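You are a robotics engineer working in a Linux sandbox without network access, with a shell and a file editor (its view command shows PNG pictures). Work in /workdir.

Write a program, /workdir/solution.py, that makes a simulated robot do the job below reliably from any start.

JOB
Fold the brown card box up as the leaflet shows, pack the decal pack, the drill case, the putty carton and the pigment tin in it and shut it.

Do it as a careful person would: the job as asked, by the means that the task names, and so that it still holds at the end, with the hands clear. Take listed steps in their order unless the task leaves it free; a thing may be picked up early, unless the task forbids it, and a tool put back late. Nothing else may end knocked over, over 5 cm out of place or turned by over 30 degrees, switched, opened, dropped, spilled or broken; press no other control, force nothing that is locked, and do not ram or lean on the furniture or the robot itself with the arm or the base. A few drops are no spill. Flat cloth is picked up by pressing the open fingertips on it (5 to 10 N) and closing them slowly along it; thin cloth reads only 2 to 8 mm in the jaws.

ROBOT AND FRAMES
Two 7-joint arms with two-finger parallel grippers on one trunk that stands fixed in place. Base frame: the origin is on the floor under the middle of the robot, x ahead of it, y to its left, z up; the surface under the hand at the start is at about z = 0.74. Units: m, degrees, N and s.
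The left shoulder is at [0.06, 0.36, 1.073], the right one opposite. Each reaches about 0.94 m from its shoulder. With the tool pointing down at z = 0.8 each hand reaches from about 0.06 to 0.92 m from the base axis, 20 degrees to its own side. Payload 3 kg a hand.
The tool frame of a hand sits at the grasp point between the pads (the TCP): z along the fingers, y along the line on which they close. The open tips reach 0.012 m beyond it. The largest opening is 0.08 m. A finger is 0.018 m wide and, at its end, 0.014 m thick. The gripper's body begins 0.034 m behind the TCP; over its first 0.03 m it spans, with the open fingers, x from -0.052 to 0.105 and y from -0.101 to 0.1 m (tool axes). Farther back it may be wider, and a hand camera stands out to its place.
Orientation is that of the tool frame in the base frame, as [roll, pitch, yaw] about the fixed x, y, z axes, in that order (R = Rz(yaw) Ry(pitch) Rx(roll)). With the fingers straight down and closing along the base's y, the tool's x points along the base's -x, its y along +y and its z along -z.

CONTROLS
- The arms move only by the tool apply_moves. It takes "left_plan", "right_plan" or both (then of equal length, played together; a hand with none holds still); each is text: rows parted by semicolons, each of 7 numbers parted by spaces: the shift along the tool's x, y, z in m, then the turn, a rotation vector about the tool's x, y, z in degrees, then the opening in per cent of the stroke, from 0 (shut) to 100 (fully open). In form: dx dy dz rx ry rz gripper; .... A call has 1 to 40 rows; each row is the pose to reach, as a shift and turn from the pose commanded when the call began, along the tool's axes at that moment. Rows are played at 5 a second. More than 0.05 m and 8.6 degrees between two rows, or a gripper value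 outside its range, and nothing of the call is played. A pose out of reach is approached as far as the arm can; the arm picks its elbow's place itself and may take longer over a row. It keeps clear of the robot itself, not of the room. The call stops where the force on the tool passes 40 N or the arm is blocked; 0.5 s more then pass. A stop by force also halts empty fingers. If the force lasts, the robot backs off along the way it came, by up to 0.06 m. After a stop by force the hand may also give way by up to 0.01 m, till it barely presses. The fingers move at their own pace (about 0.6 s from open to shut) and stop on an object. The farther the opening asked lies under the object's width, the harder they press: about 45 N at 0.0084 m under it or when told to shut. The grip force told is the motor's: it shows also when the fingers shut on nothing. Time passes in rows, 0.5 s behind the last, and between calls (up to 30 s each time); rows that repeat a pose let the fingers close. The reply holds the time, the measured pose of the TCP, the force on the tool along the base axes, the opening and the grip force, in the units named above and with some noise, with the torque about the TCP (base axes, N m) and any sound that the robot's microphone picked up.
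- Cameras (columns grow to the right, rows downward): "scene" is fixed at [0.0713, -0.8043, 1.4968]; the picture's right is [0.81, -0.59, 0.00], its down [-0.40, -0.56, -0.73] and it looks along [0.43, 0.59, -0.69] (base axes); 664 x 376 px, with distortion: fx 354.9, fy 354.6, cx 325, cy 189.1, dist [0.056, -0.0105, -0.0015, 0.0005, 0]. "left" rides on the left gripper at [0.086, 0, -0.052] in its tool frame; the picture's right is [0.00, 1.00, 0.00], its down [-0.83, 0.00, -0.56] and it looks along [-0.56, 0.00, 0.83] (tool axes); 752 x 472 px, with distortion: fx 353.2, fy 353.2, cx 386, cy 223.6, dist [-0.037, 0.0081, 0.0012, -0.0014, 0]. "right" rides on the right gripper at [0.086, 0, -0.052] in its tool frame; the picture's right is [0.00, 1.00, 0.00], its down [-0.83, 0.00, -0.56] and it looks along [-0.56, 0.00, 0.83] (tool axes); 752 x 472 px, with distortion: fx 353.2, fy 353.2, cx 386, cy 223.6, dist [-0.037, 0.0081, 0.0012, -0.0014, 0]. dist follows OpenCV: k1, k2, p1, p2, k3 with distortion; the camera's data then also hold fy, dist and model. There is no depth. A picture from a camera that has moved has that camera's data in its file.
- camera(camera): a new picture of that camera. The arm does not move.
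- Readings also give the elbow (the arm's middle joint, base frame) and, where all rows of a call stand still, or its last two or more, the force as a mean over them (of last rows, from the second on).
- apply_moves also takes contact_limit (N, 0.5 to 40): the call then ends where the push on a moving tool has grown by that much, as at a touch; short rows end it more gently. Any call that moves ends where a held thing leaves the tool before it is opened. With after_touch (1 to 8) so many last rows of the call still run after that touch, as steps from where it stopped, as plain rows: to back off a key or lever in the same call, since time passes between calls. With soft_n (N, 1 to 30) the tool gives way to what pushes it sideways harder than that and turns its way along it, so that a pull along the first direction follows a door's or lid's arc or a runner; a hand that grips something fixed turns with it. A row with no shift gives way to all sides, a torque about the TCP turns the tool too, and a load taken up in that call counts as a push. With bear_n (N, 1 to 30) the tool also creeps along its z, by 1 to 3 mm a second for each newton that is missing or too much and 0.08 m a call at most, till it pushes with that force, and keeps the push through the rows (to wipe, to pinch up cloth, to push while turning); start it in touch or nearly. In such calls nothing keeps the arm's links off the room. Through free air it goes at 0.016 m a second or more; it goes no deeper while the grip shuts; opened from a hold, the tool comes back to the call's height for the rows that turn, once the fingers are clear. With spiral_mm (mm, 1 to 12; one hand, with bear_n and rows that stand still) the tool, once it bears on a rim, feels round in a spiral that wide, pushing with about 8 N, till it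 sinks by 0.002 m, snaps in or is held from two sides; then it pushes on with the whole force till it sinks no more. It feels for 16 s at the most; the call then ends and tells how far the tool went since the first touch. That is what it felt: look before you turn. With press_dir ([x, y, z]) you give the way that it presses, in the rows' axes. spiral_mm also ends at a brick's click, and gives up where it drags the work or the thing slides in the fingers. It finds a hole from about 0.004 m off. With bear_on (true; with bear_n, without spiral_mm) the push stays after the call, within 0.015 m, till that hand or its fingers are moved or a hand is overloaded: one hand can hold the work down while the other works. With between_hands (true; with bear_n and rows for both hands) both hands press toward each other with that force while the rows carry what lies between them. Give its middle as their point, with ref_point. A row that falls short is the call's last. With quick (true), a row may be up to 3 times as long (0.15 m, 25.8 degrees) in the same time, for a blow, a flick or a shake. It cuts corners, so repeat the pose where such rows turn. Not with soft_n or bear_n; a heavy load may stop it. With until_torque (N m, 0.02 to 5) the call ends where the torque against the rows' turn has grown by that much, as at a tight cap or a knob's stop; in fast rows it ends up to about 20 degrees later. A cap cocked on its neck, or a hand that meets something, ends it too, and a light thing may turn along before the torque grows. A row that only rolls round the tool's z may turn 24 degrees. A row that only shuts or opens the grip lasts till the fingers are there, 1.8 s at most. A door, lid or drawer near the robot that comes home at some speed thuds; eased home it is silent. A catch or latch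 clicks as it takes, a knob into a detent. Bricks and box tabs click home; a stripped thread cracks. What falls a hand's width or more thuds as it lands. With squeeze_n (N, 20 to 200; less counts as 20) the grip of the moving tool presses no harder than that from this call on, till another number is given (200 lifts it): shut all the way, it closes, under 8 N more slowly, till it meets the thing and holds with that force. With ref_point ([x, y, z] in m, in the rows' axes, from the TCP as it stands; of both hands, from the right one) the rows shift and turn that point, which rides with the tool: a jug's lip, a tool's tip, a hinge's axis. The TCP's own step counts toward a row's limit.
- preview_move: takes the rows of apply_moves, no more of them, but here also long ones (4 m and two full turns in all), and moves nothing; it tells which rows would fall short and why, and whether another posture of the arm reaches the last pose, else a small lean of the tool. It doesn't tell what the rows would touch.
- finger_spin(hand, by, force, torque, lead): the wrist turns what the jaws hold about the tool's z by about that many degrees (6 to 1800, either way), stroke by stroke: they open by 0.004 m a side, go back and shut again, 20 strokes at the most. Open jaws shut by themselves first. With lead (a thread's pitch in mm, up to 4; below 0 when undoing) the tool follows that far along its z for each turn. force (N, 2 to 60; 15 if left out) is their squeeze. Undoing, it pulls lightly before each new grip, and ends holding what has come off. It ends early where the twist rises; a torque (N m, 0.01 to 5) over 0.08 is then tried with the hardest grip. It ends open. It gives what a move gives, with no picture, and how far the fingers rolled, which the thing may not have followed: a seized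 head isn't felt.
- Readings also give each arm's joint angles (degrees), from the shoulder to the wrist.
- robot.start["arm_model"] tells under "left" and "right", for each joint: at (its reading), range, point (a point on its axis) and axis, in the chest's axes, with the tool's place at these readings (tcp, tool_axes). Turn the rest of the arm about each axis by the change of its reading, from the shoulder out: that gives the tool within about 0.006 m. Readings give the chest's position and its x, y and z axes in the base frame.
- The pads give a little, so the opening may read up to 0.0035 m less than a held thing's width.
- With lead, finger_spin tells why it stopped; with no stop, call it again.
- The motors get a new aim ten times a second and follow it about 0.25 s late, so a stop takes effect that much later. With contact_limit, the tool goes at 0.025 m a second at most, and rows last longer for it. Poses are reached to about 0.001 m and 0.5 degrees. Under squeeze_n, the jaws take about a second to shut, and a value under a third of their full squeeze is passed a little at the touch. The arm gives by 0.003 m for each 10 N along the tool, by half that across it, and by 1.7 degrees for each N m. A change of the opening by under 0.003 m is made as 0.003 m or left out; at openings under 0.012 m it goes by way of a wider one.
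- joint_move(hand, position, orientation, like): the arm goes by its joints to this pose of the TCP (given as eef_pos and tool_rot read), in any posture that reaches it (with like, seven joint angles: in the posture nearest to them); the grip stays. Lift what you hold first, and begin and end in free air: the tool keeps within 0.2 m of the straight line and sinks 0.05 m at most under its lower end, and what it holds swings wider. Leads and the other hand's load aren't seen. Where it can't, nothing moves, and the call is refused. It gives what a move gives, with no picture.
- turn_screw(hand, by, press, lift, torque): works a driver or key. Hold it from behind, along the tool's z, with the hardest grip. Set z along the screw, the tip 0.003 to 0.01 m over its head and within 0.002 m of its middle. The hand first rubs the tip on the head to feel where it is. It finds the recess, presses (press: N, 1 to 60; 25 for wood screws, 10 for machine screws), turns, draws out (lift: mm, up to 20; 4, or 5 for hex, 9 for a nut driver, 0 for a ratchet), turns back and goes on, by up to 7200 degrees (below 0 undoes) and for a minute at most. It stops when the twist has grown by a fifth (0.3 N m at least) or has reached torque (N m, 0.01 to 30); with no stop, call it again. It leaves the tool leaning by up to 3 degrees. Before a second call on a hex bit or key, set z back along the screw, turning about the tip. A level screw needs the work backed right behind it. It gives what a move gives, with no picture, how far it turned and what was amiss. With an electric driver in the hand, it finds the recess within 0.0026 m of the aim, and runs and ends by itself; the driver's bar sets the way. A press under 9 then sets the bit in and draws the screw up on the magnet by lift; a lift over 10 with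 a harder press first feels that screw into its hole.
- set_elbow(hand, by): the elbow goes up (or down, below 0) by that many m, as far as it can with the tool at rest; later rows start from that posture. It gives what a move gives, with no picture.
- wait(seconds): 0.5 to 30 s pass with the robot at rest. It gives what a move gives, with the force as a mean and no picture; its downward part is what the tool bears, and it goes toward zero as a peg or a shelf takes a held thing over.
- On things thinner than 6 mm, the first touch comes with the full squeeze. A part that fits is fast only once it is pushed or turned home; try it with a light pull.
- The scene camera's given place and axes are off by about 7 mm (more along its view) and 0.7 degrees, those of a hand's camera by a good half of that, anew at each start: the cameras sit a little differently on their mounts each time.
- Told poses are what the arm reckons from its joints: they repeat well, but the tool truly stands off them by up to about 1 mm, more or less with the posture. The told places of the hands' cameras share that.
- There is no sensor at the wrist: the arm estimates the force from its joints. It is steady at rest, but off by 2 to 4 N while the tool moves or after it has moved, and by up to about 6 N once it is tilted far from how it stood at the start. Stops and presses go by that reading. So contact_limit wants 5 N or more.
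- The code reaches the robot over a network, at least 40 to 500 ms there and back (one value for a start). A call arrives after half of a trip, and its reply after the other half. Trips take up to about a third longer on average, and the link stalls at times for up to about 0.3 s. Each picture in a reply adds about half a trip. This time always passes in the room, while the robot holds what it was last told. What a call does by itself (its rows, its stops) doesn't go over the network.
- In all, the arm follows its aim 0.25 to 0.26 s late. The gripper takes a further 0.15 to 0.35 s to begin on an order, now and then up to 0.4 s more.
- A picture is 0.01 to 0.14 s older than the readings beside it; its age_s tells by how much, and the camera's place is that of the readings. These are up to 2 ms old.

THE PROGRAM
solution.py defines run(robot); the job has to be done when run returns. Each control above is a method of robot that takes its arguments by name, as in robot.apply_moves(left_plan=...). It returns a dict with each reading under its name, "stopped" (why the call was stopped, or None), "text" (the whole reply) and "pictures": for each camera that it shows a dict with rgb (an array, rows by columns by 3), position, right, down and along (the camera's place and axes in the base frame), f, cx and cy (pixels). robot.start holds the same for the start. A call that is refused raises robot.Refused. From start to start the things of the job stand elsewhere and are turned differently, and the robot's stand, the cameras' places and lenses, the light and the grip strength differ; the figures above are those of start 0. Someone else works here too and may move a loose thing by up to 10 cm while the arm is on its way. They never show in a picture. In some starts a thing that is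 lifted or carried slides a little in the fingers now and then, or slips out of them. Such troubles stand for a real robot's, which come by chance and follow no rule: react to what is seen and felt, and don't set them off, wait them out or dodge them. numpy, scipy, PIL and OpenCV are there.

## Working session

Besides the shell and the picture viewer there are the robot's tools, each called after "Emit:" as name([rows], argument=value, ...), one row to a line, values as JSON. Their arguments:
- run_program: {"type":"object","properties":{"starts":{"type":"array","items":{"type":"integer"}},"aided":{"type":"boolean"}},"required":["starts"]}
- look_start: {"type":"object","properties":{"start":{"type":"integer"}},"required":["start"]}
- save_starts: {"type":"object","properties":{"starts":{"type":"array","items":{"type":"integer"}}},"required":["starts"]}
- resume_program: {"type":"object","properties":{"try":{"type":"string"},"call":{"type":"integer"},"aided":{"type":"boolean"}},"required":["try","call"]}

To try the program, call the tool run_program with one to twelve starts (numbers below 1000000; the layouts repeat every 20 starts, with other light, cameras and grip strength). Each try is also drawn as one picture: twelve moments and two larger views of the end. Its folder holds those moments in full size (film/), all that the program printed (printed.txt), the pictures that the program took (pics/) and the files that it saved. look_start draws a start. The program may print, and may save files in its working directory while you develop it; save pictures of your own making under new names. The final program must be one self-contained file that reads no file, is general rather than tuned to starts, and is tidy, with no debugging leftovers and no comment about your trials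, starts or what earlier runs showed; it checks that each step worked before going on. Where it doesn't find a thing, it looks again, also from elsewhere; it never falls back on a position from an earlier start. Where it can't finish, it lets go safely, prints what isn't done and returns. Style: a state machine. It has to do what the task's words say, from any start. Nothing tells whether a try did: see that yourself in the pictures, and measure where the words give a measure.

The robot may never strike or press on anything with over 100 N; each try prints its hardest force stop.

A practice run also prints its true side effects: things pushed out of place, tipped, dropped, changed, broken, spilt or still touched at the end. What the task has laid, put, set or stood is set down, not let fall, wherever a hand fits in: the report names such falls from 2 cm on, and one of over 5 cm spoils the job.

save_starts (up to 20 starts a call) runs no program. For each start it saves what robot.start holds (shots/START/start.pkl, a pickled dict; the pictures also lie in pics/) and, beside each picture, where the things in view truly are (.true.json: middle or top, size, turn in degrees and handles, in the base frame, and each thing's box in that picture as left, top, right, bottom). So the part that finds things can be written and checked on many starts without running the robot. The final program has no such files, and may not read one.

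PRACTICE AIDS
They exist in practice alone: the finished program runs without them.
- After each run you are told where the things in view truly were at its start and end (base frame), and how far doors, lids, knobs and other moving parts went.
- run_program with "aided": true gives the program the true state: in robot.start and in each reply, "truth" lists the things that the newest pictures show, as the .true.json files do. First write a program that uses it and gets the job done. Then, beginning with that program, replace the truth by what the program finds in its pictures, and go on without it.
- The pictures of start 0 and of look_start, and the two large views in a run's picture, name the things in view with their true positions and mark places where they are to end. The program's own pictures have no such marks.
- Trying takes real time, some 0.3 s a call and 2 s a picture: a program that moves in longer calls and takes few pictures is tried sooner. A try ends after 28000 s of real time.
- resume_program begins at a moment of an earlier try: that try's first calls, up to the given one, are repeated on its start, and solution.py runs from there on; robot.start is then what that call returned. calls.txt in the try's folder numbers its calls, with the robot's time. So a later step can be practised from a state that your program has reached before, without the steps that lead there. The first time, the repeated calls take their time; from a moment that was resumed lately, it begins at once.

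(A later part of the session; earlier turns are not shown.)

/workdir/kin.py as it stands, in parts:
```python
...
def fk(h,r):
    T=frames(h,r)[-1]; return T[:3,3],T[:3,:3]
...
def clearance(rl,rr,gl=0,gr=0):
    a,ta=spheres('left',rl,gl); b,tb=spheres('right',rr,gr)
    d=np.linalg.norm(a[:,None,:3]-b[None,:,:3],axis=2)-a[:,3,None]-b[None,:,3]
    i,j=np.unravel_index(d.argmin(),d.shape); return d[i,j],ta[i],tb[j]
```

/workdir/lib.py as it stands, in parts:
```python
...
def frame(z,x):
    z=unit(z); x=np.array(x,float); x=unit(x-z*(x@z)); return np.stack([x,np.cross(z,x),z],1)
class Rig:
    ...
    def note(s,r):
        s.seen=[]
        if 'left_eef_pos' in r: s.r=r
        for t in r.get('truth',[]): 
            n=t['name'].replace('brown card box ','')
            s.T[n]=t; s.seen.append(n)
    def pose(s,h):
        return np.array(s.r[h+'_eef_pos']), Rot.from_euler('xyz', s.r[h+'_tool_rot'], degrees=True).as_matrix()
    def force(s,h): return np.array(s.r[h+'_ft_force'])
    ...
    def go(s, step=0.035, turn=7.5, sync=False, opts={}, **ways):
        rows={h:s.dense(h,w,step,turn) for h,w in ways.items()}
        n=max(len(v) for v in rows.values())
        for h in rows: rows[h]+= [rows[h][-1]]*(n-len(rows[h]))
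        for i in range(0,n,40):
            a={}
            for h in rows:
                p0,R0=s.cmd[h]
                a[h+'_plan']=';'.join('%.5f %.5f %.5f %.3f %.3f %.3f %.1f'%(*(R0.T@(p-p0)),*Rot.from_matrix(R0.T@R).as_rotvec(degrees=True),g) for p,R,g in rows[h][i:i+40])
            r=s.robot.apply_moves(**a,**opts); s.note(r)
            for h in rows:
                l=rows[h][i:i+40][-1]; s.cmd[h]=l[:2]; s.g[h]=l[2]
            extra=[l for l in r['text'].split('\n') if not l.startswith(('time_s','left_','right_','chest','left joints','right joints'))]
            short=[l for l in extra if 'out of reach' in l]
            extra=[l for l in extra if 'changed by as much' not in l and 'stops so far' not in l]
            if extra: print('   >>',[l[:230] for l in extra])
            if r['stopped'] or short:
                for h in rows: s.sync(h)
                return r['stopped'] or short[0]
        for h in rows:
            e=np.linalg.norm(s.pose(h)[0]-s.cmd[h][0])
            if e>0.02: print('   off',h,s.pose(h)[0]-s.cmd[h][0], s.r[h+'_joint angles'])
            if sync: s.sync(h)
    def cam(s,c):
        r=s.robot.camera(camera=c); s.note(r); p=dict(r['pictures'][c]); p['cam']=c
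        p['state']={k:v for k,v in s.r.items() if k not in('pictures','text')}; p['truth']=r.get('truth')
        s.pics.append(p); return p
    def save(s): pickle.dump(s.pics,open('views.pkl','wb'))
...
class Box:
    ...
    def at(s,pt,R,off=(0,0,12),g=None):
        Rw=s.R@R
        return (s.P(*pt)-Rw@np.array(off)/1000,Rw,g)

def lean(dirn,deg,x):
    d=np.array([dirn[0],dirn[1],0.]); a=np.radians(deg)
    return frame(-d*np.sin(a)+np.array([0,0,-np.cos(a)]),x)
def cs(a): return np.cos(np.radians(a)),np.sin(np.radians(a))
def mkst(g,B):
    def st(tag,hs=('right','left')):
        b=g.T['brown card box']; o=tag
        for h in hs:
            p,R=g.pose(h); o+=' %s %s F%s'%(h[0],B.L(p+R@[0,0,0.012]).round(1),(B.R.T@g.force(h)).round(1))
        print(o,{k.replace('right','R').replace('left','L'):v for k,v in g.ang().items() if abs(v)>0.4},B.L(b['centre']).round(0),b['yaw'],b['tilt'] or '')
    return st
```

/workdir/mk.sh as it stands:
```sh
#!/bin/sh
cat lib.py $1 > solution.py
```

Emit:
run_program(starts=[13], aided=true)

```text
start 13: the program ran to its end; ended at 27 s after 15 calls; force stops 0; side effects: swap box is still touched; picture: runs/010_start13/film.png
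truly, at the start (base frame, m): brown card box middle [0.528, -0.108, 0.741], turned -176.0 degrees; decal pack middle [0.511, 0.215, 0.756], turned -90.0 degrees; brown card box inside top [0.528, -0.11, 0.743], turned -176.0 degrees; drill case middle [0.451, 0.171, 0.756], turned -81.0 degrees; putty carton middle [0.58, 0.21, 0.757], turned -83.0 degrees; pigment tin middle [0.391, 0.232, 0.757], turned -86.0 degrees; supplies board middle [0.488, 0.204, 0.744], turned -86.0 degrees; brown card box left side middle [0.646, -0.099, 0.741], turned to -0.0 degrees (shut 90.0, open 0.0); box leaflet middle [0.838, -0.03, 0.873], turned -86.0 degrees; brown card box left back ear middle [0.653, -0.196, 0.741], turned to 0.0 degrees (shut 90.0, open 0.0); brown card box back wall middle [0.536, -0.206, 0.741], turned to -0.0 degrees (shut 90.0, open 0.0); brown card box left front ear middle [0.638, -0.001, 0.741], turned to -0.0 degrees (shut 90.0, open 0.0); brown card box left lid wing middle [0.65, -0.293, 0.741], turned to 0.0 degrees (shut 90.0, open 0.0); brown card box inner wall middle [0.516, 0.049, 0.741], turned to -0.0 degrees (shut 90.0, open 0.0); brown card box front wall middle [0.52, -0.01, 0.741], turned to -0.0 degrees (shut 90.0, open 0.0); brown card box lid middle [0.543, -0.299, 0.741], turned to 0.0 degrees (shut 90.0, open 0.0)
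truly, at the end (base frame, m): brown card box middle [0.535, -0.108, 0.741], turned -176.0 degrees; decal pack middle [0.511, 0.215, 0.756], turned -90.0 degrees; brown card box inside top [0.535, -0.109, 0.743], turned -176.0 degrees; drill case middle [0.451, 0.171, 0.756], turned -81.0 degrees; putty carton middle [0.58, 0.21, 0.757], turned -83.0 degrees; pigment tin middle [0.391, 0.232, 0.757], turned -86.0 degrees; brown card box right side middle [0.417, -0.117, 0.746], turned to 9.1 degrees (shut 90.0, open 0.0); brown card box left side middle [0.652, -0.099, 0.742], turned to 0.1 degrees (shut 90.0, open 0.0); brown card box right back ear middle [0.425, -0.214, 0.746], turned to 0.1 degrees (shut 90.0, open 0.0); brown card box left back ear middle [0.66, -0.196, 0.742], turned to 0.1 degrees (shut 90.0, open 0.0); brown card box back wall middle [0.542, -0.206, 0.741], turned to 0.1 degrees (shut 90.0, open 0.0); brown card box right front ear middle [0.41, -0.02, 0.746], turned to -0.0 degrees (shut 90.0, open 0.0); brown card box left front ear middle [0.645, -0.001, 0.742], turned to -0.0 degrees (shut 90.0, open 0.0); brown card box front wall middle [0.527, -0.01, 0.742], turned to -0.0 degrees (shut 90.0, open 0.0); brown card box wall top middle [0.525, 0.02, 0.742], turned to -0.0 degrees (shut 90.0, open 0.0); brown card box left lid wing middle [0.656, -0.293, 0.742], turned to 0.0 degrees (shut 90.0, open 0.0)
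truly, parts that move: brown card box left side turns from 90 (shut) to 0 (open) degrees: -0 at the start, -0 to 0.1 on the way, 0.1 at the end; brown card box left back ear turns from 90 (shut) to 0 (open) degrees: 0 at the start, 0 to 0.1 on the way, 0.1 at the end; brown card box back wall turns from 90 (shut) to 0 (open) degrees: -0 at the start, -0 to 0.1 on the way, 0.1 at the end; brown card box left front ear turns from 90 (shut) to 0 (open) degrees: -0 at the start, -0 to -0 on the way, -0 at the end; brown card box left lid wing turns from 90 (shut) to 0 (open) degrees: 0 at the start, 0 to 0 on the way, 0 at the end; brown card box inner wall turns from 90 (shut) to 0 (open) degrees: -0 at the start, -0 to -0 on the way, -0 at the end; brown card box front wall turns from 90 (shut) to 0 (open) degrees: -0 at the start, -0 to -0 on the way, -0 at the end; brown card box lid turns from 90 (shut) to 0 (open) degrees: 0 at the start, 0 to 0 on the way, 0 at the end
pad [149.4   1.2] a0.0 F[0. 0.] b-1;[138.1   1. ] a-0.1 F[15.6  4.7] b-6;[137.7   3.5] a2.3 F[14.2  0. ] b-6;[137.2   6.4] a5.7 F[14.2 -0.6] b-6;[136.8  10. ] a9.8 F[14.7 -0.7] b-6;[135.5  14.3] a14.3 F[14.7 -0.6] b-6;[133.7  20. ] a20.8 F[14.2  0.2] b-7;[130.2  27.5] a30.0 F[15.  3.] b-7; rest 9.1
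```

```bash
cd /workdir; cat > e4.py <<'EOF'
def run(robot):
    g=Rig(robot); B=Box((0.535,-0.108),-176); 
    g.cam('right'); st=mkst(g,B)
    RP=lean((1,0),2.5,(0,1,0)); off=(0,-40 if RP[0,1]<0 else 40,12); Y=50
    g.go(right=[B.at((160,Y,30),RP,off),B.at((155,Y,3),RP,off)],step=0.005)
    arc=lambda a,r=50: B.at((91.5+r*cs(a)[0],Y,max(3,53*cs(a)[1]-8)),RP,off)
    g.go(right=[arc(a,48) for a in range(10,61,4)],step=0.003); st('60',['right'])
    g.go(right=[B.at((150,Y,35),RP,off)],step=0.005); st('rel',['right'])
    RR=frame((0,0,-1),(1,0,0)); Y=60
    g.go(right=[B.at((150,Y,80),RP,off),B.at((150,Y,80),RR,g=0),B.at((160,Y,30),RR)])
    for x,w in ((93,0),(93,20),(82,0),(75,0),(66,0),(55,0),(55,20),(45,0)):
        g.go(right=[B.at((x+9,Y,30),RR)],step=0.005)
        if w: g.note(robot.wait(seconds=w))
        st('push',['right'])
        g.go(right=[B.at((130,Y,30),RR)],step=0.005); a=g.T['right side']['now']
        g.note(robot.wait(seconds=10)); print('    rel',a,g.T['right side']['now'],(B.R.T@g.force('right')).round(1))
    g.cam('right')
    g.save()
EOF
./mk.sh e4.py; tail -2 runs/010_start13/calls.txt
```

```text
14 27.1 s apply_moves
15 27.3 s camera
```

Emit:
resume_program(try="010_start13", call=14, aided=true)

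```text
start 13: the program ran to its end; ended at 217 s after 32 calls; force stops 0; side effects: swap box is still touched; picture: runs/011_start13/film.png
truly, at the start (base frame, m): brown card box middle [0.528, -0.108, 0.741], turned -176.0 degrees; decal pack middle [0.511, 0.215, 0.756], turned -90.0 degrees; brown card box inside top [0.528, -0.11, 0.743], turned -176.0 degrees; drill case middle [0.451, 0.171, 0.756], turned -81.0 degrees; putty carton middle [0.58, 0.21, 0.757], turned -83.0 degrees; pigment tin middle [0.391, 0.232, 0.757], turned -86.0 degrees; supplies board middle [0.488, 0.204, 0.744], turned -86.0 degrees; brown card box left side middle [0.646, -0.099, 0.741], turned to -0.0 degrees (shut 90.0, open 0.0); box leaflet middle [0.838, -0.03, 0.873], turned -86.0 degrees; brown card box left back ear middle [0.653, -0.196, 0.741], turned to 0.0 degrees (shut 90.0, open 0.0); brown card box back wall middle [0.536, -0.206, 0.741], turned to -0.0 degrees (shut 90.0, open 0.0); brown card box left front ear middle [0.638, -0.001, 0.741], turned to -0.0 degrees (shut 90.0, open 0.0); brown card box left lid wing middle [0.65, -0.293, 0.741], turned to 0.0 degrees (shut 90.0, open 0.0); brown card box inner wall middle [0.516, 0.049, 0.741], turned to -0.0 degrees (shut 90.0, open 0.0); brown card box front wall middle [0.52, -0.01, 0.741], turned to -0.0 degrees (shut 90.0, open 0.0); brown card box lid middle [0.543, -0.299, 0.741], turned to 0.0 degrees (shut 90.0, open 0.0)
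truly, at the end (base frame, m): brown card box middle [0.533, -0.108, 0.741], turned -175.0 degrees; decal pack middle [0.511, 0.215, 0.756], turned -90.0 degrees; brown card box inside top [0.533, -0.109, 0.743], turned -175.0 degrees; drill case middle [0.451, 0.171, 0.756], turned -81.0 degrees; putty carton middle [0.58, 0.21, 0.757], turned -83.0 degrees; pigment tin middle [0.391, 0.232, 0.757], turned -86.0 degrees; brown card box right back ear middle [0.426, -0.214, 0.753], turned to 0.0 degrees (shut 90.0, open 0.0); brown card box left side middle [0.651, -0.098, 0.742], turned to 0.2 degrees (shut 90.0, open 0.0); brown card box right side middle [0.418, -0.117, 0.753], turned to 25.4 degrees (shut 90.0, open 0.0); brown card box left back ear middle [0.659, -0.196, 0.742], turned to 0.2 degrees (shut 90.0, open 0.0); brown card box back wall middle [0.541, -0.206, 0.741], turned to 0.1 degrees (shut 90.0, open 0.0); brown card box left front ear middle [0.643, -0.001, 0.742], turned to -0.0 degrees (shut 90.0, open 0.0); brown card box front wall middle [0.525, -0.01, 0.742], turned to -0.0 degrees (shut 90.0, open 0.0); brown card box right lid wing middle [0.442, -0.31, 0.742], turned to -0.0 degrees (shut 90.0, open 0.0); brown card box right front ear middle [0.41, -0.02, 0.753], turned to -0.0 degrees (shut 90.0, open 0.0); brown card box wall top middle [0.523, 0.02, 0.742], turned to -0.0 degrees (shut 90.0, open 0.0)
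truly, parts that move: brown card box left side turns from 90 (shut) to 0 (open) degrees: -0 at the start, -0 to 0.2 on the way, 0.2 at the end; brown card box left back ear turns from 90 (shut) to 0 (open) degrees: 0 at the start, 0 to 0.2 on the way, 0.2 at the end; brown card box back wall turns from 90 (shut) to 0 (open) degrees: -0 at the start, -0 to 0.1 on the way, 0.1 at the end; brown card box left front ear turns from 90 (shut) to 0 (open) degrees: -0 at the start, -0 to -0 on the way, -0 at the end; brown card box left lid wing turns from 90 (shut) to 0 (open) degrees: 0 at the start, 0 to 0 on the way, 0 at the end; brown card box inner wall turns from 90 (shut) to 0 (open) degrees: -0 at the start, -0 to -0 on the way, -0 at the end; brown card box front wall turns from 90 (shut) to 0 (open) degrees: -0 at the start, -0 to -0 on the way, -0 at the end; brown card box lid turns from 90 (shut) to 0 (open) degrees: 0 at the start, -0.1 to 0 on the way, -0.1 at the end
60 r [80.3 50.4 40.3] F[8.1 2.9 9. ] {'R side': 57.0} [0. 0. 1.] -175.0 
rel r [110.4  50.5  37. ] F[-1.6  0.9 -1.5] {'R side': 25.6} [0. 0. 1.] -175.0 
push r [102.2  59.9  30.2] F[-1.6 -1.4  0.2] {'R side': 25.6} [0. 0. 1.] -175.0 
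    rel 25.6 25.6 [-3.1 -1.  -1.2]
push r [102.2  60.4  29.4] F[-2.3  1.4  0. ] {'R side': 25.6} [ 1. -0.  1.] -175.0 
    rel 25.6 25.6 [-3.3 -0.1 -1.4]
push r [90.6 60.3 30. ] F[-1.5 -0.5  0. ] {'R side': 25.6} [ 1. -0.  1.] -175.0 
    rel 25.5 25.5 [-3.1 -0.3 -0.6]
push r [83.8 60.7 29.6] F[-1.8 -0.1 -0.4] {'R side': 25.5} [ 1. -0.  1.] -175.0 
    rel 25.5 25.5 [-1.8 -0.3 -0.6]
push r [75.2 60.4 30. ] F[-3.2 -0.1  0.1] {'R side': 25.5} [ 1. -0.  1.] -175.0 
    rel 25.5 25.5 [-3.   0.9  1.2]
push r [64.4 60.3 30.2] F[-1.2 -1.2 -0.8] {'R side': 25.5} [ 1. -0.  1.] -175.0 
    rel 25.5 25.5 [-3.7 -0.1  0.8]
push r [64.3 60.2 29.4] F[-2.8 -0.1  1.1] {'R side': 25.5} [ 2. -0.  1.] -175.0 
    rel 25.5 25.4 [-2.9  0.6 -0.8]
push r [53.6 60.5 29.8] F[-1.  -0.2 -2.2] {'R side': 25.4} [ 2. -0.  1.] -175.0 
    rel 25.4 25.4 [-3.3  0.  -0.8]
```

```bash
cd /workdir; cat > e4.py <<'EOF'
def run(robot):
    g=Rig(robot); B=Box((0.534,-0.108),-175.5); 
    g.cam('right'); st=mkst(g,B)
    RR=frame((0,0,-1),(1,0,0)); Y=60; off=(-9,0,12)
    def pt(a):
        c,s=cs(a)
        if a<=90: return B.at((91.5+53*c+1.5*s,Y,min(42,53*s-14)),RR,off)
        return B.at((91.5+42*c+1.5*s,Y,1.5+42*s-1.5*c),RR,off)
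    g.go(right=[pt(20)[:2],],step=0.005)
    cur=25
    for a,w in ((90,0),(90,20),(105,0),(120,0),(135,0),(150,0),(165,0),(178,0),(178,20)):
        g.go(right=[pt(b) for b in range(cur,a,5)]+[pt(a)],step=0.005)
        if w: g.note(robot.wait(seconds=w))
        st('push %d'%a,['right']); an=g.T['right side']['now']
        cur=int(max(30,0.55*a-25))
        g.go(right=[pt(b) for b in range(a,cur,-5)]+[pt(cur)],step=0.005); a=g.T['right side']['now']
        g.note(robot.wait(seconds=5)); print('    rel',a,g.T['right side']['now'],(B.R.T@g.force('right')).round(1))
    g.cam('right')
    g.save()
EOF
./mk.sh e4.py; head -6 runs/011_start13/calls.txt; tail -3 runs/011_start13/calls.txt
```

```text
1 3.5 s apply_moves
2 5.1 s apply_moves
3 5.3 s camera
4 8.9 s apply_moves
5 12.2 s apply_moves
6 13.8 s apply_moves
44 205.7 s apply_moves
45 216.5 s wait
46 216.7 s camera
```

```bash
cd /workdir; sed -i 's/g.go(right=\[pt(20)\[:2\],\],step=0.005)/g.go(right=[B.at((150,Y,30),RR,off),B.at((150,Y,7),RR,off)],step=0.005)/' e4.py; ./mk.sh e4.py
```

```text
(no output)
```

Emit:
resume_program(try="011_start13", call=21, aided=true)

```text
start 13: the program ran to its end; ended at 226 s after 32 calls; force stops 3, the hardest at 46 N; side effects: swap box is still touched; picture: runs/012_start13/film.png
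truly, at the start (base frame, m): brown card box middle [0.528, -0.108, 0.741], turned -176.0 degrees; decal pack middle [0.511, 0.215, 0.756], turned -90.0 degrees; brown card box inside top [0.528, -0.11, 0.743], turned -176.0 degrees; drill case middle [0.451, 0.171, 0.756], turned -81.0 degrees; putty carton middle [0.58, 0.21, 0.757], turned -83.0 degrees; pigment tin middle [0.391, 0.232, 0.757], turned -86.0 degrees; supplies board middle [0.488, 0.204, 0.744], turned -86.0 degrees; brown card box left side middle [0.646, -0.099, 0.741], turned to -0.0 degrees (shut 90.0, open 0.0); box leaflet middle [0.838, -0.03, 0.873], turned -86.0 degrees; brown card box left back ear middle [0.653, -0.196, 0.741], turned to 0.0 degrees (shut 90.0, open 0.0); brown card box back wall middle [0.536, -0.206, 0.741], turned to -0.0 degrees (shut 90.0, open 0.0); brown card box left front ear middle [0.638, -0.001, 0.741], turned to -0.0 degrees (shut 90.0, open 0.0); brown card box left lid wing middle [0.65, -0.293, 0.741], turned to 0.0 degrees (shut 90.0, open 0.0); brown card box inner wall middle [0.516, 0.049, 0.741], turned to -0.0 degrees (shut 90.0, open 0.0); brown card box front wall middle [0.52, -0.01, 0.741], turned to -0.0 degrees (shut 90.0, open 0.0); brown card box lid middle [0.543, -0.299, 0.741], turned to 0.0 degrees (shut 90.0, open 0.0)
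truly, at the end (base frame, m): brown card box middle [0.543, -0.117, 0.741], turned -172.0 degrees; brown card box inside top [0.544, -0.118, 0.743], turned -172.0 degrees; drill case middle [0.451, 0.171, 0.756], turned -81.0 degrees; brown card box right back ear middle [0.452, -0.224, 0.768], turned to -30.5 degrees (shut 90.0, open 0.0); brown card box right side middle [0.453, -0.129, 0.768], turned to 91.1 degrees (shut 90.0, open 0.0); brown card box left side middle [0.66, -0.1, 0.742], turned to 0.4 degrees (shut 90.0, open 0.0); brown card box left back ear middle [0.674, -0.197, 0.742], turned to 0.8 degrees (shut 90.0, open 0.0); brown card box back wall middle [0.557, -0.214, 0.741], turned to 0.0 degrees (shut 90.0, open 0.0); brown card box front wall middle [0.53, -0.019, 0.742], turned to 0.1 degrees (shut 90.0, open 0.0); brown card box right front ear middle [0.425, -0.039, 0.768], turned to -32.6 degrees (shut 90.0, open 0.0); brown card box wall top middle [0.525, 0.01, 0.742], turned to -0.0 degrees (shut 90.0, open 0.0); brown card box right lid wing middle [0.465, -0.324, 0.742], turned to 0.1 degrees (shut 90.0, open 0.0); brown card box inner wall middle [0.521, 0.039, 0.742], turned to -0.0 degrees (shut 90.0, open 0.0); brown card box left lid wing middle [0.677, -0.294, 0.742], turned to 0.0 degrees (shut 90.0, open 0.0); brown card box lid middle [0.57, -0.306, 0.742], turned to -0.0 degrees (shut 90.0, open 0.0); box leaflet middle [0.838, -0.03, 0.873], turned -86.0 degrees
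truly, parts that move: brown card box left side turns from 90 (shut) to 0 (open) degrees: -0 at the start, -0 to 0.4 on the way, 0.4 at the end; brown card box left back ear turns from 90 (shut) to 0 (open) degrees: 0 at the start, 0 to 0.9 on the way, 0.8 at the end; brown card box back wall turns from 90 (shut) to 0 (open) degrees: -0 at the start, -0 to 0.2 on the way, 0 at the end; brown card box left front ear turns from 90 (shut) to 0 (open) degrees: -0 at the start, -0 to -0 on the way, -0 at the end; brown card box left lid wing turns from 90 (shut) to 0 (open) degrees: 0 at the start, 0 to 0 on the way, 0 at the end; brown card box inner wall turns from 90 (shut) to 0 (open) degrees: -0 at the start, -0 to -0 on the way, -0 at the end; brown card box front wall turns from 90 (shut) to 0 (open) degrees: -0 at the start, -0 to 0.1 on the way, 0.1 at the end; brown card box lid turns from 90 (shut) to 0 (open) degrees: 0 at the start, -0.1 to 0 on the way, -0 at the end
push 90 r [102.2  60.1  38.8] F[ 0.6 -0.3  1.2] {'R side': 88.9} [0. 0. 1.] -175.0 
    rel 43.5 43.5 [-2.6  0.3  1.5]
push 90 r [102.5  60.3  38.6] F[ 0.9 -0.8 -0.9] {'R side': 88.7} [0. 0. 1.] -175.0 
    rel 51.2 51.2 [-3.3  0.3  0.4]
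push 105 r [91.6 60.5 41.9] F[ 0.4 -0.2  1.3] {'R side': 103.8} [0. 0. 1.] -175.0 
    rel 55.0 55.0 [-3.5 -1.4  0.1]
push 120 r [81.6 60.2 38.7] F[0.2 1.3 1.3] {'R side': 118.8} [0. 0. 1.] -175.0 
    rel 61.7 61.7 [-1.7  0.8  0.9]
push 135 r [72.2 59.9 32.6] F[-0.4  0.3  3.7] {'R side': 134.3} [0. 0. 1.] -175.0 
    rel 69.8 69.8 [-2.2  0.4  1.7]
push 150 r [67.8 60.  27.1] F[ 9.7 -1.1 12.6] {'R back ear': -18.2, 'R side': 144.2, 'R front ear': -19.6} [0. 0. 1.] -175.0 
    rel 78.1 78.1 [-1.5 -0.7  1.7]
push 165 r [64.1 60.1 21.8] F[14.   2.9 25.8] {'R back ear': -44.0, 'R side': 152.9, 'R front ear': -47.6} [0. 0. 1.] -175.0 
    rel 85.4 85.4 [-2.5 -0.5 -0.7]
   >> ['stopped in row 25 (right hand): the force on the tool passed its limit at 44 N (the readings are from after the stop); the commanded pose is now the measured one']
push 178 r [60.2 57.7 21.7] F[-3.5 -3.   8.5] {'R back ear': -56.9, 'R side': 154.2, 'L back ear': 0.9, 'R front ear': -58.9} [-1.  6.  1.] -173.0 
   >> ['stopped in row 5 (right hand): the force on the tool passed its limit at 46 N (the readings are from after the stop); the commanded pose is now the measured one']
    rel 153.7 154.3 [-1.8 -1.1  9.8]
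   >> ['stopped in row 36 (right hand): the force on the tool passed its limit at 46 N (the readings are from after the stop); the commanded pose is now the measured one']
push 178 r [60.8 59.5 18.4] F[-1.7 -0.5  8.2] {'R back ear': -53.2, 'R side': 152.8, 'L back ear': 0.8, 'R front ear': -54.0} [-7. 10.  1.] -172.0 
    rel 91.1 91.1 [-1.2  0.2  0.5]
```

```bash
cd /workdir; cat > e4.py <<'EOF'
def run(robot):
    g=Rig(robot); B=Box((0.534,-0.108),-175.5); 
    g.cam('right'); st=mkst(g,B)
    RR=frame((0,0,-1),(1,0,0)); Y=60; off=(-9,0,12)
    def pt(a):
        c,s=cs(a)
        if a<=90: return B.at((91.5+53*c+1.5*s,Y,min(42,53*s-14)),RR,off)
        return B.at((91.5+42*c+1.5*s,Y,1.5+42*s-1.5*c),RR,off)
    g.go(right=[B.at((150,Y,30),RR,off),B.at((150,Y,7),RR,off)],step=0.005)
    cur=25
    for a,w in ((137,0),(137,0),(137,5),(137,10),(137,20),(137,40),(137,90)):
        g.go(right=[pt(b) for b in range(cur,a,8)]+[pt(a)],step=0.008)
        for k in range(0,w,30): g.note(robot.wait(seconds=min(30,w-k)))
        st('push %d'%w,['right'])
        cur=55
        g.go(right=[pt(b) for b in range(a,cur,-8)]+[pt(cur)],step=0.008); a=g.T['right side']['now']
        print('    rel',a)
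    g.note(robot.wait(seconds=30)); print(g.T['right side']['now'])
    g.save()
EOF
./mk.sh e4.py
```

```text
(no output)
```

Emit:
resume_program(try="011_start13", call=21, aided=true)

```text
start 13: the program ran to its end; ended at 297 s after 25 calls; force stops 0; side effects: swap box is still touched; picture: runs/013_start13/film.png
truly, at the start (base frame, m): brown card box middle [0.528, -0.108, 0.741], turned -176.0 degrees; decal pack middle [0.511, 0.215, 0.756], turned -90.0 degrees; brown card box inside top [0.528, -0.11, 0.743], turned -176.0 degrees; drill case middle [0.451, 0.171, 0.756], turned -81.0 degrees; putty carton middle [0.58, 0.21, 0.757], turned -83.0 degrees; pigment tin middle [0.391, 0.232, 0.757], turned -86.0 degrees; supplies board middle [0.488, 0.204, 0.744], turned -86.0 degrees; brown card box left side middle [0.646, -0.099, 0.741], turned to -0.0 degrees (shut 90.0, open 0.0); box leaflet middle [0.838, -0.03, 0.873], turned -86.0 degrees; brown card box left back ear middle [0.653, -0.196, 0.741], turned to 0.0 degrees (shut 90.0, open 0.0); brown card box back wall middle [0.536, -0.206, 0.741], turned to -0.0 degrees (shut 90.0, open 0.0); brown card box left front ear middle [0.638, -0.001, 0.741], turned to -0.0 degrees (shut 90.0, open 0.0); brown card box left lid wing middle [0.65, -0.293, 0.741], turned to 0.0 degrees (shut 90.0, open 0.0); brown card box inner wall middle [0.516, 0.049, 0.741], turned to -0.0 degrees (shut 90.0, open 0.0); brown card box front wall middle [0.52, -0.01, 0.741], turned to -0.0 degrees (shut 90.0, open 0.0); brown card box lid middle [0.543, -0.299, 0.741], turned to 0.0 degrees (shut 90.0, open 0.0)
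truly, at the end (base frame, m): brown card box middle [0.534, -0.108, 0.741], turned -175.0 degrees; brown card box inside top [0.534, -0.109, 0.743], turned -175.0 degrees; drill case middle [0.451, 0.171, 0.756], turned -81.0 degrees; brown card box right back ear middle [0.446, -0.213, 0.768], turned to -1.0 degrees (shut 90.0, open 0.0); brown card box left side middle [0.651, -0.098, 0.742], turned to 0.3 degrees (shut 90.0, open 0.0); brown card box right side middle [0.438, -0.116, 0.768], turned to 81.2 degrees (shut 90.0, open 0.0); brown card box left back ear middle [0.659, -0.195, 0.742], turned to 0.2 degrees (shut 90.0, open 0.0); brown card box back wall middle [0.542, -0.206, 0.741], turned to 0.1 degrees (shut 90.0, open 0.0); brown card box front wall middle [0.525, -0.01, 0.742], turned to -0.0 degrees (shut 90.0, open 0.0); brown card box right lid wing middle [0.443, -0.31, 0.742], turned to -0.0 degrees (shut 90.0, open 0.0); brown card box right front ear middle [0.43, -0.019, 0.768], turned to -1.0 degrees (shut 90.0, open 0.0); brown card box left lid wing middle [0.656, -0.293, 0.742], turned to 0.0 degrees (shut 90.0, open 0.0); brown card box lid middle [0.549, -0.298, 0.742], turned to -0.1 degrees (shut 90.0, open 0.0); box leaflet middle [0.838, -0.03, 0.873], turned -86.0 degrees; brown card box lid flap middle [0.557, -0.386, 0.742], turned to 0.0 degrees (shut 90.0, open 0.0); supplies board middle [0.488, 0.204, 0.744], turned -86.0 degrees
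truly, parts that move: brown card box left side turns from 90 (shut) to 0 (open) degrees: -0 at the start, -0 to 0.3 on the way, 0.3 at the end; brown card box left back ear turns from 90 (shut) to 0 (open) degrees: 0 at the start, 0 to 0.2 on the way, 0.2 at the end; brown card box back wall turns from 90 (shut) to 0 (open) degrees: -0 at the start, -0 to 0.1 on the way, 0.1 at the end; brown card box left front ear turns from 90 (shut) to 0 (open) degrees: -0 at the start, -0 to -0 on the way, -0 at the end; brown card box left lid wing turns from 90 (shut) to 0 (open) degrees: 0 at the start, 0 to 0 on the way, 0 at the end; brown card box inner wall turns from 90 (shut) to 0 (open) degrees: -0 at the start, -0 to -0 on the way, -0 at the end; brown card box front wall turns from 90 (shut) to 0 (open) degrees: -0 at the start, -0 to -0 on the way, -0 at the end; brown card box lid turns from 90 (shut) to 0 (open) degrees: 0 at the start, -0.1 to 0 on the way, -0.1 at the end
push 0 r [71.5 60.5 31.6] F[1.5 1.3 3.1] {'R back ear': -1.2, 'R side': 135.2, 'R front ear': -1.2} [0. 0. 1.] -175.0 
    rel 69.2
push 0 r [71.2 60.  31.4] F[1.  0.7 4. ] {'R back ear': -2.1, 'R side': 135.8, 'R front ear': -2.4} [0. 0. 1.] -175.0 
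    rel 73.2
push 5 r [71.6 60.2 31. ] F[ 2.4 -0.2  2.2] {'R back ear': -2.5, 'R side': 135.8, 'R front ear': -2.8} [0. 0. 1.] -175.0 
    rel 80.0
push 10 r [71.4 60.  31.7] F[-0.2 -1.1  3.6] {'R back ear': -2.3, 'R side': 135.7, 'R front ear': -2.5} [0. 0. 1.] -175.0 
    rel 80.6
push 20 r [71.2 60.2 31.7] F[0.8 0.1 3.5] {'R back ear': -2.5, 'R side': 135.8, 'R front ear': -2.7} [0. 0. 1.] -175.0 
    rel 80.7
push 40 r [71.5 60.3 31.7] F[ 0.7 -1.5  3.5] {'R back ear': -2.2, 'R side': 135.6, 'R front ear': -2.4} [0. 0. 1.] -175.0 
    rel 80.7
push 90 r [71.1 60.  31.4] F[0.5 0.8 3.4] {'R back ear': -3.7, 'R side': 136.6, 'R front ear': -4.1} [0. 0. 1.] -175.0 
    rel 81.3
81.2
```

```bash
cd /workdir; cat > e5.py <<'EOF'
def run(robot):
    g=Rig(robot); rng=np.random.default_rng(1); out=[]
    for k in range(22):
        def Rr(s):
            yaw=rng.choice([0,0,45,90,135,-50])+rng.uniform(-15,15)
            c,sn=cs(yaw); return lean((rng.uniform(-.5,.5),s),rng.choice([0,10,25,40]),(-c,s*sn,0))
        Rl,R=Rr(1),Rr(-1)
        x=rng.uniform(0.42,0.52); d=rng.uniform(-0.06,0.06); dz=rng.uniform(-0.03,0.03)
        g.go(left=[(np.array([x,0.16,0.92]),Rl,0)],right=[(np.array([x+d,-0.26,0.92+dz]),R,0)],sync=True)
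        g.go(left=[(np.array([x,-0.03,0.92]),Rl,0)],sync=True)
        s=g.go(right=[(np.array([x+d,-0.03,0.92+dz]),R,0)],step=0.01)
        out.append((s,g.r['left_joint angles'],g.r['right_joint angles']))
        p,R=g.pose('right'); g.go(right=[(p+[0,-0.08,0],R)],sync=True)
    pickle.dump(out,open('probe.pkl','wb'))
EOF
sed 's/if extra: print/if 0: print/' lib.py > /tmp/l.py; cat /tmp/l.py e5.py > solution.py
```

```text
(no output)
```

Emit:
run_program(starts=[18])

```text
start 18: the program ran to its end; ended at 255 s after 88 calls; force stops 17, the hardest at 54 N; side effects: none; picture: runs/014_start18/film.png
truly, at the start (base frame, m): brown card box middle [0.689, -0.217, 0.741], turned 145.0 degrees; decal pack middle [0.635, 0.142, 0.756], turned 171.0 degrees; brown card box inside top [0.688, -0.218, 0.743], turned 145.0 degrees; drill case middle [0.6, 0.209, 0.756], turned -180.0 degrees; putty carton middle [0.619, 0.075, 0.757], turned 178.0 degrees; pigment tin middle [0.67, 0.259, 0.757], turned 175.0 degrees; brown card box right back ear middle [0.537, -0.229, 0.741], turned to 0.0 degrees (shut 90.0, open 0.0); brown card box right lid wing middle [0.49, -0.314, 0.741], turned to 0.0 degrees (shut 90.0, open 0.0); brown card box back wall middle [0.633, -0.297, 0.741], turned to -0.0 degrees (shut 90.0, open 0.0); brown card box lid middle [0.579, -0.373, 0.741], turned to -0.0 degrees (shut 90.0, open 0.0); brown card box right side middle [0.593, -0.149, 0.741], turned to 0.0 degrees (shut 90.0, open 0.0); brown card box lid flap middle [0.528, -0.445, 0.741], turned to 0.0 degrees (shut 90.0, open 0.0); supplies board middle [0.627, 0.167, 0.744], turned 175.0 degrees; brown card box left lid wing middle [0.665,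 -0.437, 0.741], turned to 0.0 degrees (shut 90.0, open 0.0); brown card box left back ear middle [0.73, -0.365, 0.741], turned to 0.0 degrees (shut 90.0, open 0.0); brown card box right front ear middle [0.649, -0.069, 0.741], turned to -0.0 degrees (shut 90.0, open 0.0)
truly, at the end (base frame, m): brown card box middle [0.689, -0.217, 0.741], turned 145.0 degrees; decal pack middle [0.635, 0.142, 0.756], turned 171.0 degrees; brown card box inside top [0.688, -0.218, 0.743], turned 145.0 degrees; drill case middle [0.6, 0.209, 0.756], turned -180.0 degrees; putty carton middle [0.619, 0.075, 0.757], turned 178.0 degrees; pigment tin middle [0.67, 0.259, 0.757], turned 175.0 degrees; brown card box right back ear middle [0.537, -0.229, 0.741], turned to 0.0 degrees (shut 90.0, open 0.0); brown card box right lid wing middle [0.49, -0.314, 0.741], turned to 0.0 degrees (shut 90.0, open 0.0); brown card box right side middle [0.593, -0.149, 0.741], turned to 0.0 degrees (shut 90.0, open 0.0); brown card box right front ear middle [0.649, -0.069, 0.741], turned to -0.0 degrees (shut 90.0, open 0.0); brown card box back wall middle [0.633, -0.297, 0.741], turned to -0.0 degrees (shut 90.0, open 0.0); brown card box lid middle [0.579, -0.373, 0.741], turned to -0.0 degrees (shut 90.0, open 0.0); supplies board middle [0.627, 0.167, 0.744], turned 175.0 degrees; brown card box lid flap middle [0.528, -0.445, 0.741], turned to 0.0 degrees (shut 90.0, open 0.0); brown card box front wall middle [0.746, -0.137, 0.741], turned to -0.0 degrees (shut 90.0, open 0.0); brown card box wall top middle [0.763, -0.112, 0.741], turned to -0.0 degrees (shut 90.0, open 0.0)
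truly, parts that move: brown card box right back ear turns from 90 (shut) to 0 (open) degrees: 0 at the start, 0 to 0 on the way, 0 at the end; brown card box right lid wing turns from 90 (shut) to 0 (open) degrees: 0 at the start, 0 to 0 on the way, 0 at the end; brown card box back wall turns from 90 (shut) to 0 (open) degrees: -0 at the start, -0 to -0 on the way, -0 at the end; brown card box lid turns from 90 (shut) to 0 (open) degrees: -0 at the start, -0 to -0 on the way, -0 at the end; brown card box right side turns from 90 (shut) to 0 (open) degrees: 0 at the start, 0 to 0 on the way, 0 at the end; brown card box lid flap turns from 90 (shut) to 0 (open) degrees: 0 at the start, 0 to 0 on the way, 0 at the end; brown card box left lid wing turns from 90 (shut) to 0 (open) degrees: 0 at the start, 0 to 0 on the way, 0 at the end; brown card box left back ear turns from 90 (shut) to 0 (open) degrees: 0 at the start, 0 to 0 on the way, 0 at the end
   off left [ 0.0026  0.016  -0.0134] [26.1, 5.9, -4.7, 139.2, 6.2, 33.8, 74.2]
   off left [ 0.0051  0.0135 -0.0142] [-6.6, 7.2, 27.6, 138.7, 0.5, 33.2, 29.5]
```

```bash
cd /workdir; python3 -c "
from kin import *
import pickle,glob
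for s,l,r in pickle.load(open(sorted(glob.glob('runs/*/probe.pkl'))[-1],'rb')):
    c=clearance(l,r); print(round(c[0]*1000),c[1:],round(1000*np.linalg.norm(fk('left',l)[0]-fk('right',r)[0])),(s or '')[65:150])
"
```

```text
4 ((7, 40), (7, 40)) 34 imit at 43 N (the readings are from after the stop) (hand on the other arm); the comm
7 ((7, 0), (7, 0)) 177 imit at 46 N (the readings are from after the stop) (hand on the other arm); the comm
2 ((7, 11), (7, 9)) 130  (row 14: the arm would meet the other arm; short by 0.01 m and 0.0 degrees)
2 ((7, 35), (7, 9)) 85 limit at 40 N (the readings are from after the stop) (hand on the other arm); the com
-2 ((7, 10), (7, 8)) 131  (row 13: the arm would meet the other arm; short by 0.009 m and 0.0 degrees)
0 ((7, 1), (7, 9)) 98  (row 17: the arm would meet the other arm; short by 0.007 m and 0.0 degrees)
1 ((7, 10), (7, 1)) 107 limit at 40 N (the readings are from after the stop) (hand on the other arm); the com
9 ((7, 0), (7, 31)) 117 limit at 52 N (the readings are from after the stop) (hand on the other arm); the com
2 ((7, 1), (7, 32)) 104 imit at 47 N (the readings are from after the stop) (hand on the other arm); the comm
-3 ((7, 20), (7, 32)) 79 imit at 49 N (the readings are from after the stop) (hand on the other arm); the comm
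8 ((7, 0), (7, 31)) 115 imit at 54 N (the readings are from after the stop) (hand on the other arm); the comm
2 ((7, 40), (7, 44)) 33 imit at 46 N (the readings are from after the stop) (hand on the other arm); the comm
7 ((7, 30), (7, 9)) 115 imit at 51 N (the readings are from after the stop) (hand on the other arm); the comm
4 ((7, 0), (7, 9)) 153 imit at 48 N (the readings are from after the stop) (hand on the other arm); the comm
6 ((7, 10), (7, 9)) 180 imit at 40 N (the readings are from after the stop); the commanded pose is now the me
5 ((7, 7), (7, 9)) 64 limit at 40 N (the readings are from after the stop); the commanded pose is now the m
-3 ((7, 32), (7, 32)) 61 limit at 40 N (the readings are from after the stop) (hand on the other arm); the com
3 ((7, 30), (7, 1)) 56 imit at 40 N (the readings are from after the stop) (hand on the other arm); the comm
1 ((7, 0), (7, 8)) 94 imit at 50 N (the readings are from after the stop) (hand on the other arm); the comm
-1 ((7, 6), (7, 9)) 105  (row 18: the arm would meet the other arm; short by 0.012 m and 0.0 degrees)
2 ((7, 30), (7, 30)) 41 
10 ((7, 0), (7, 31)) 98 imit at 49 N (the readings are from after the stop) (hand on the other arm); the comm
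```

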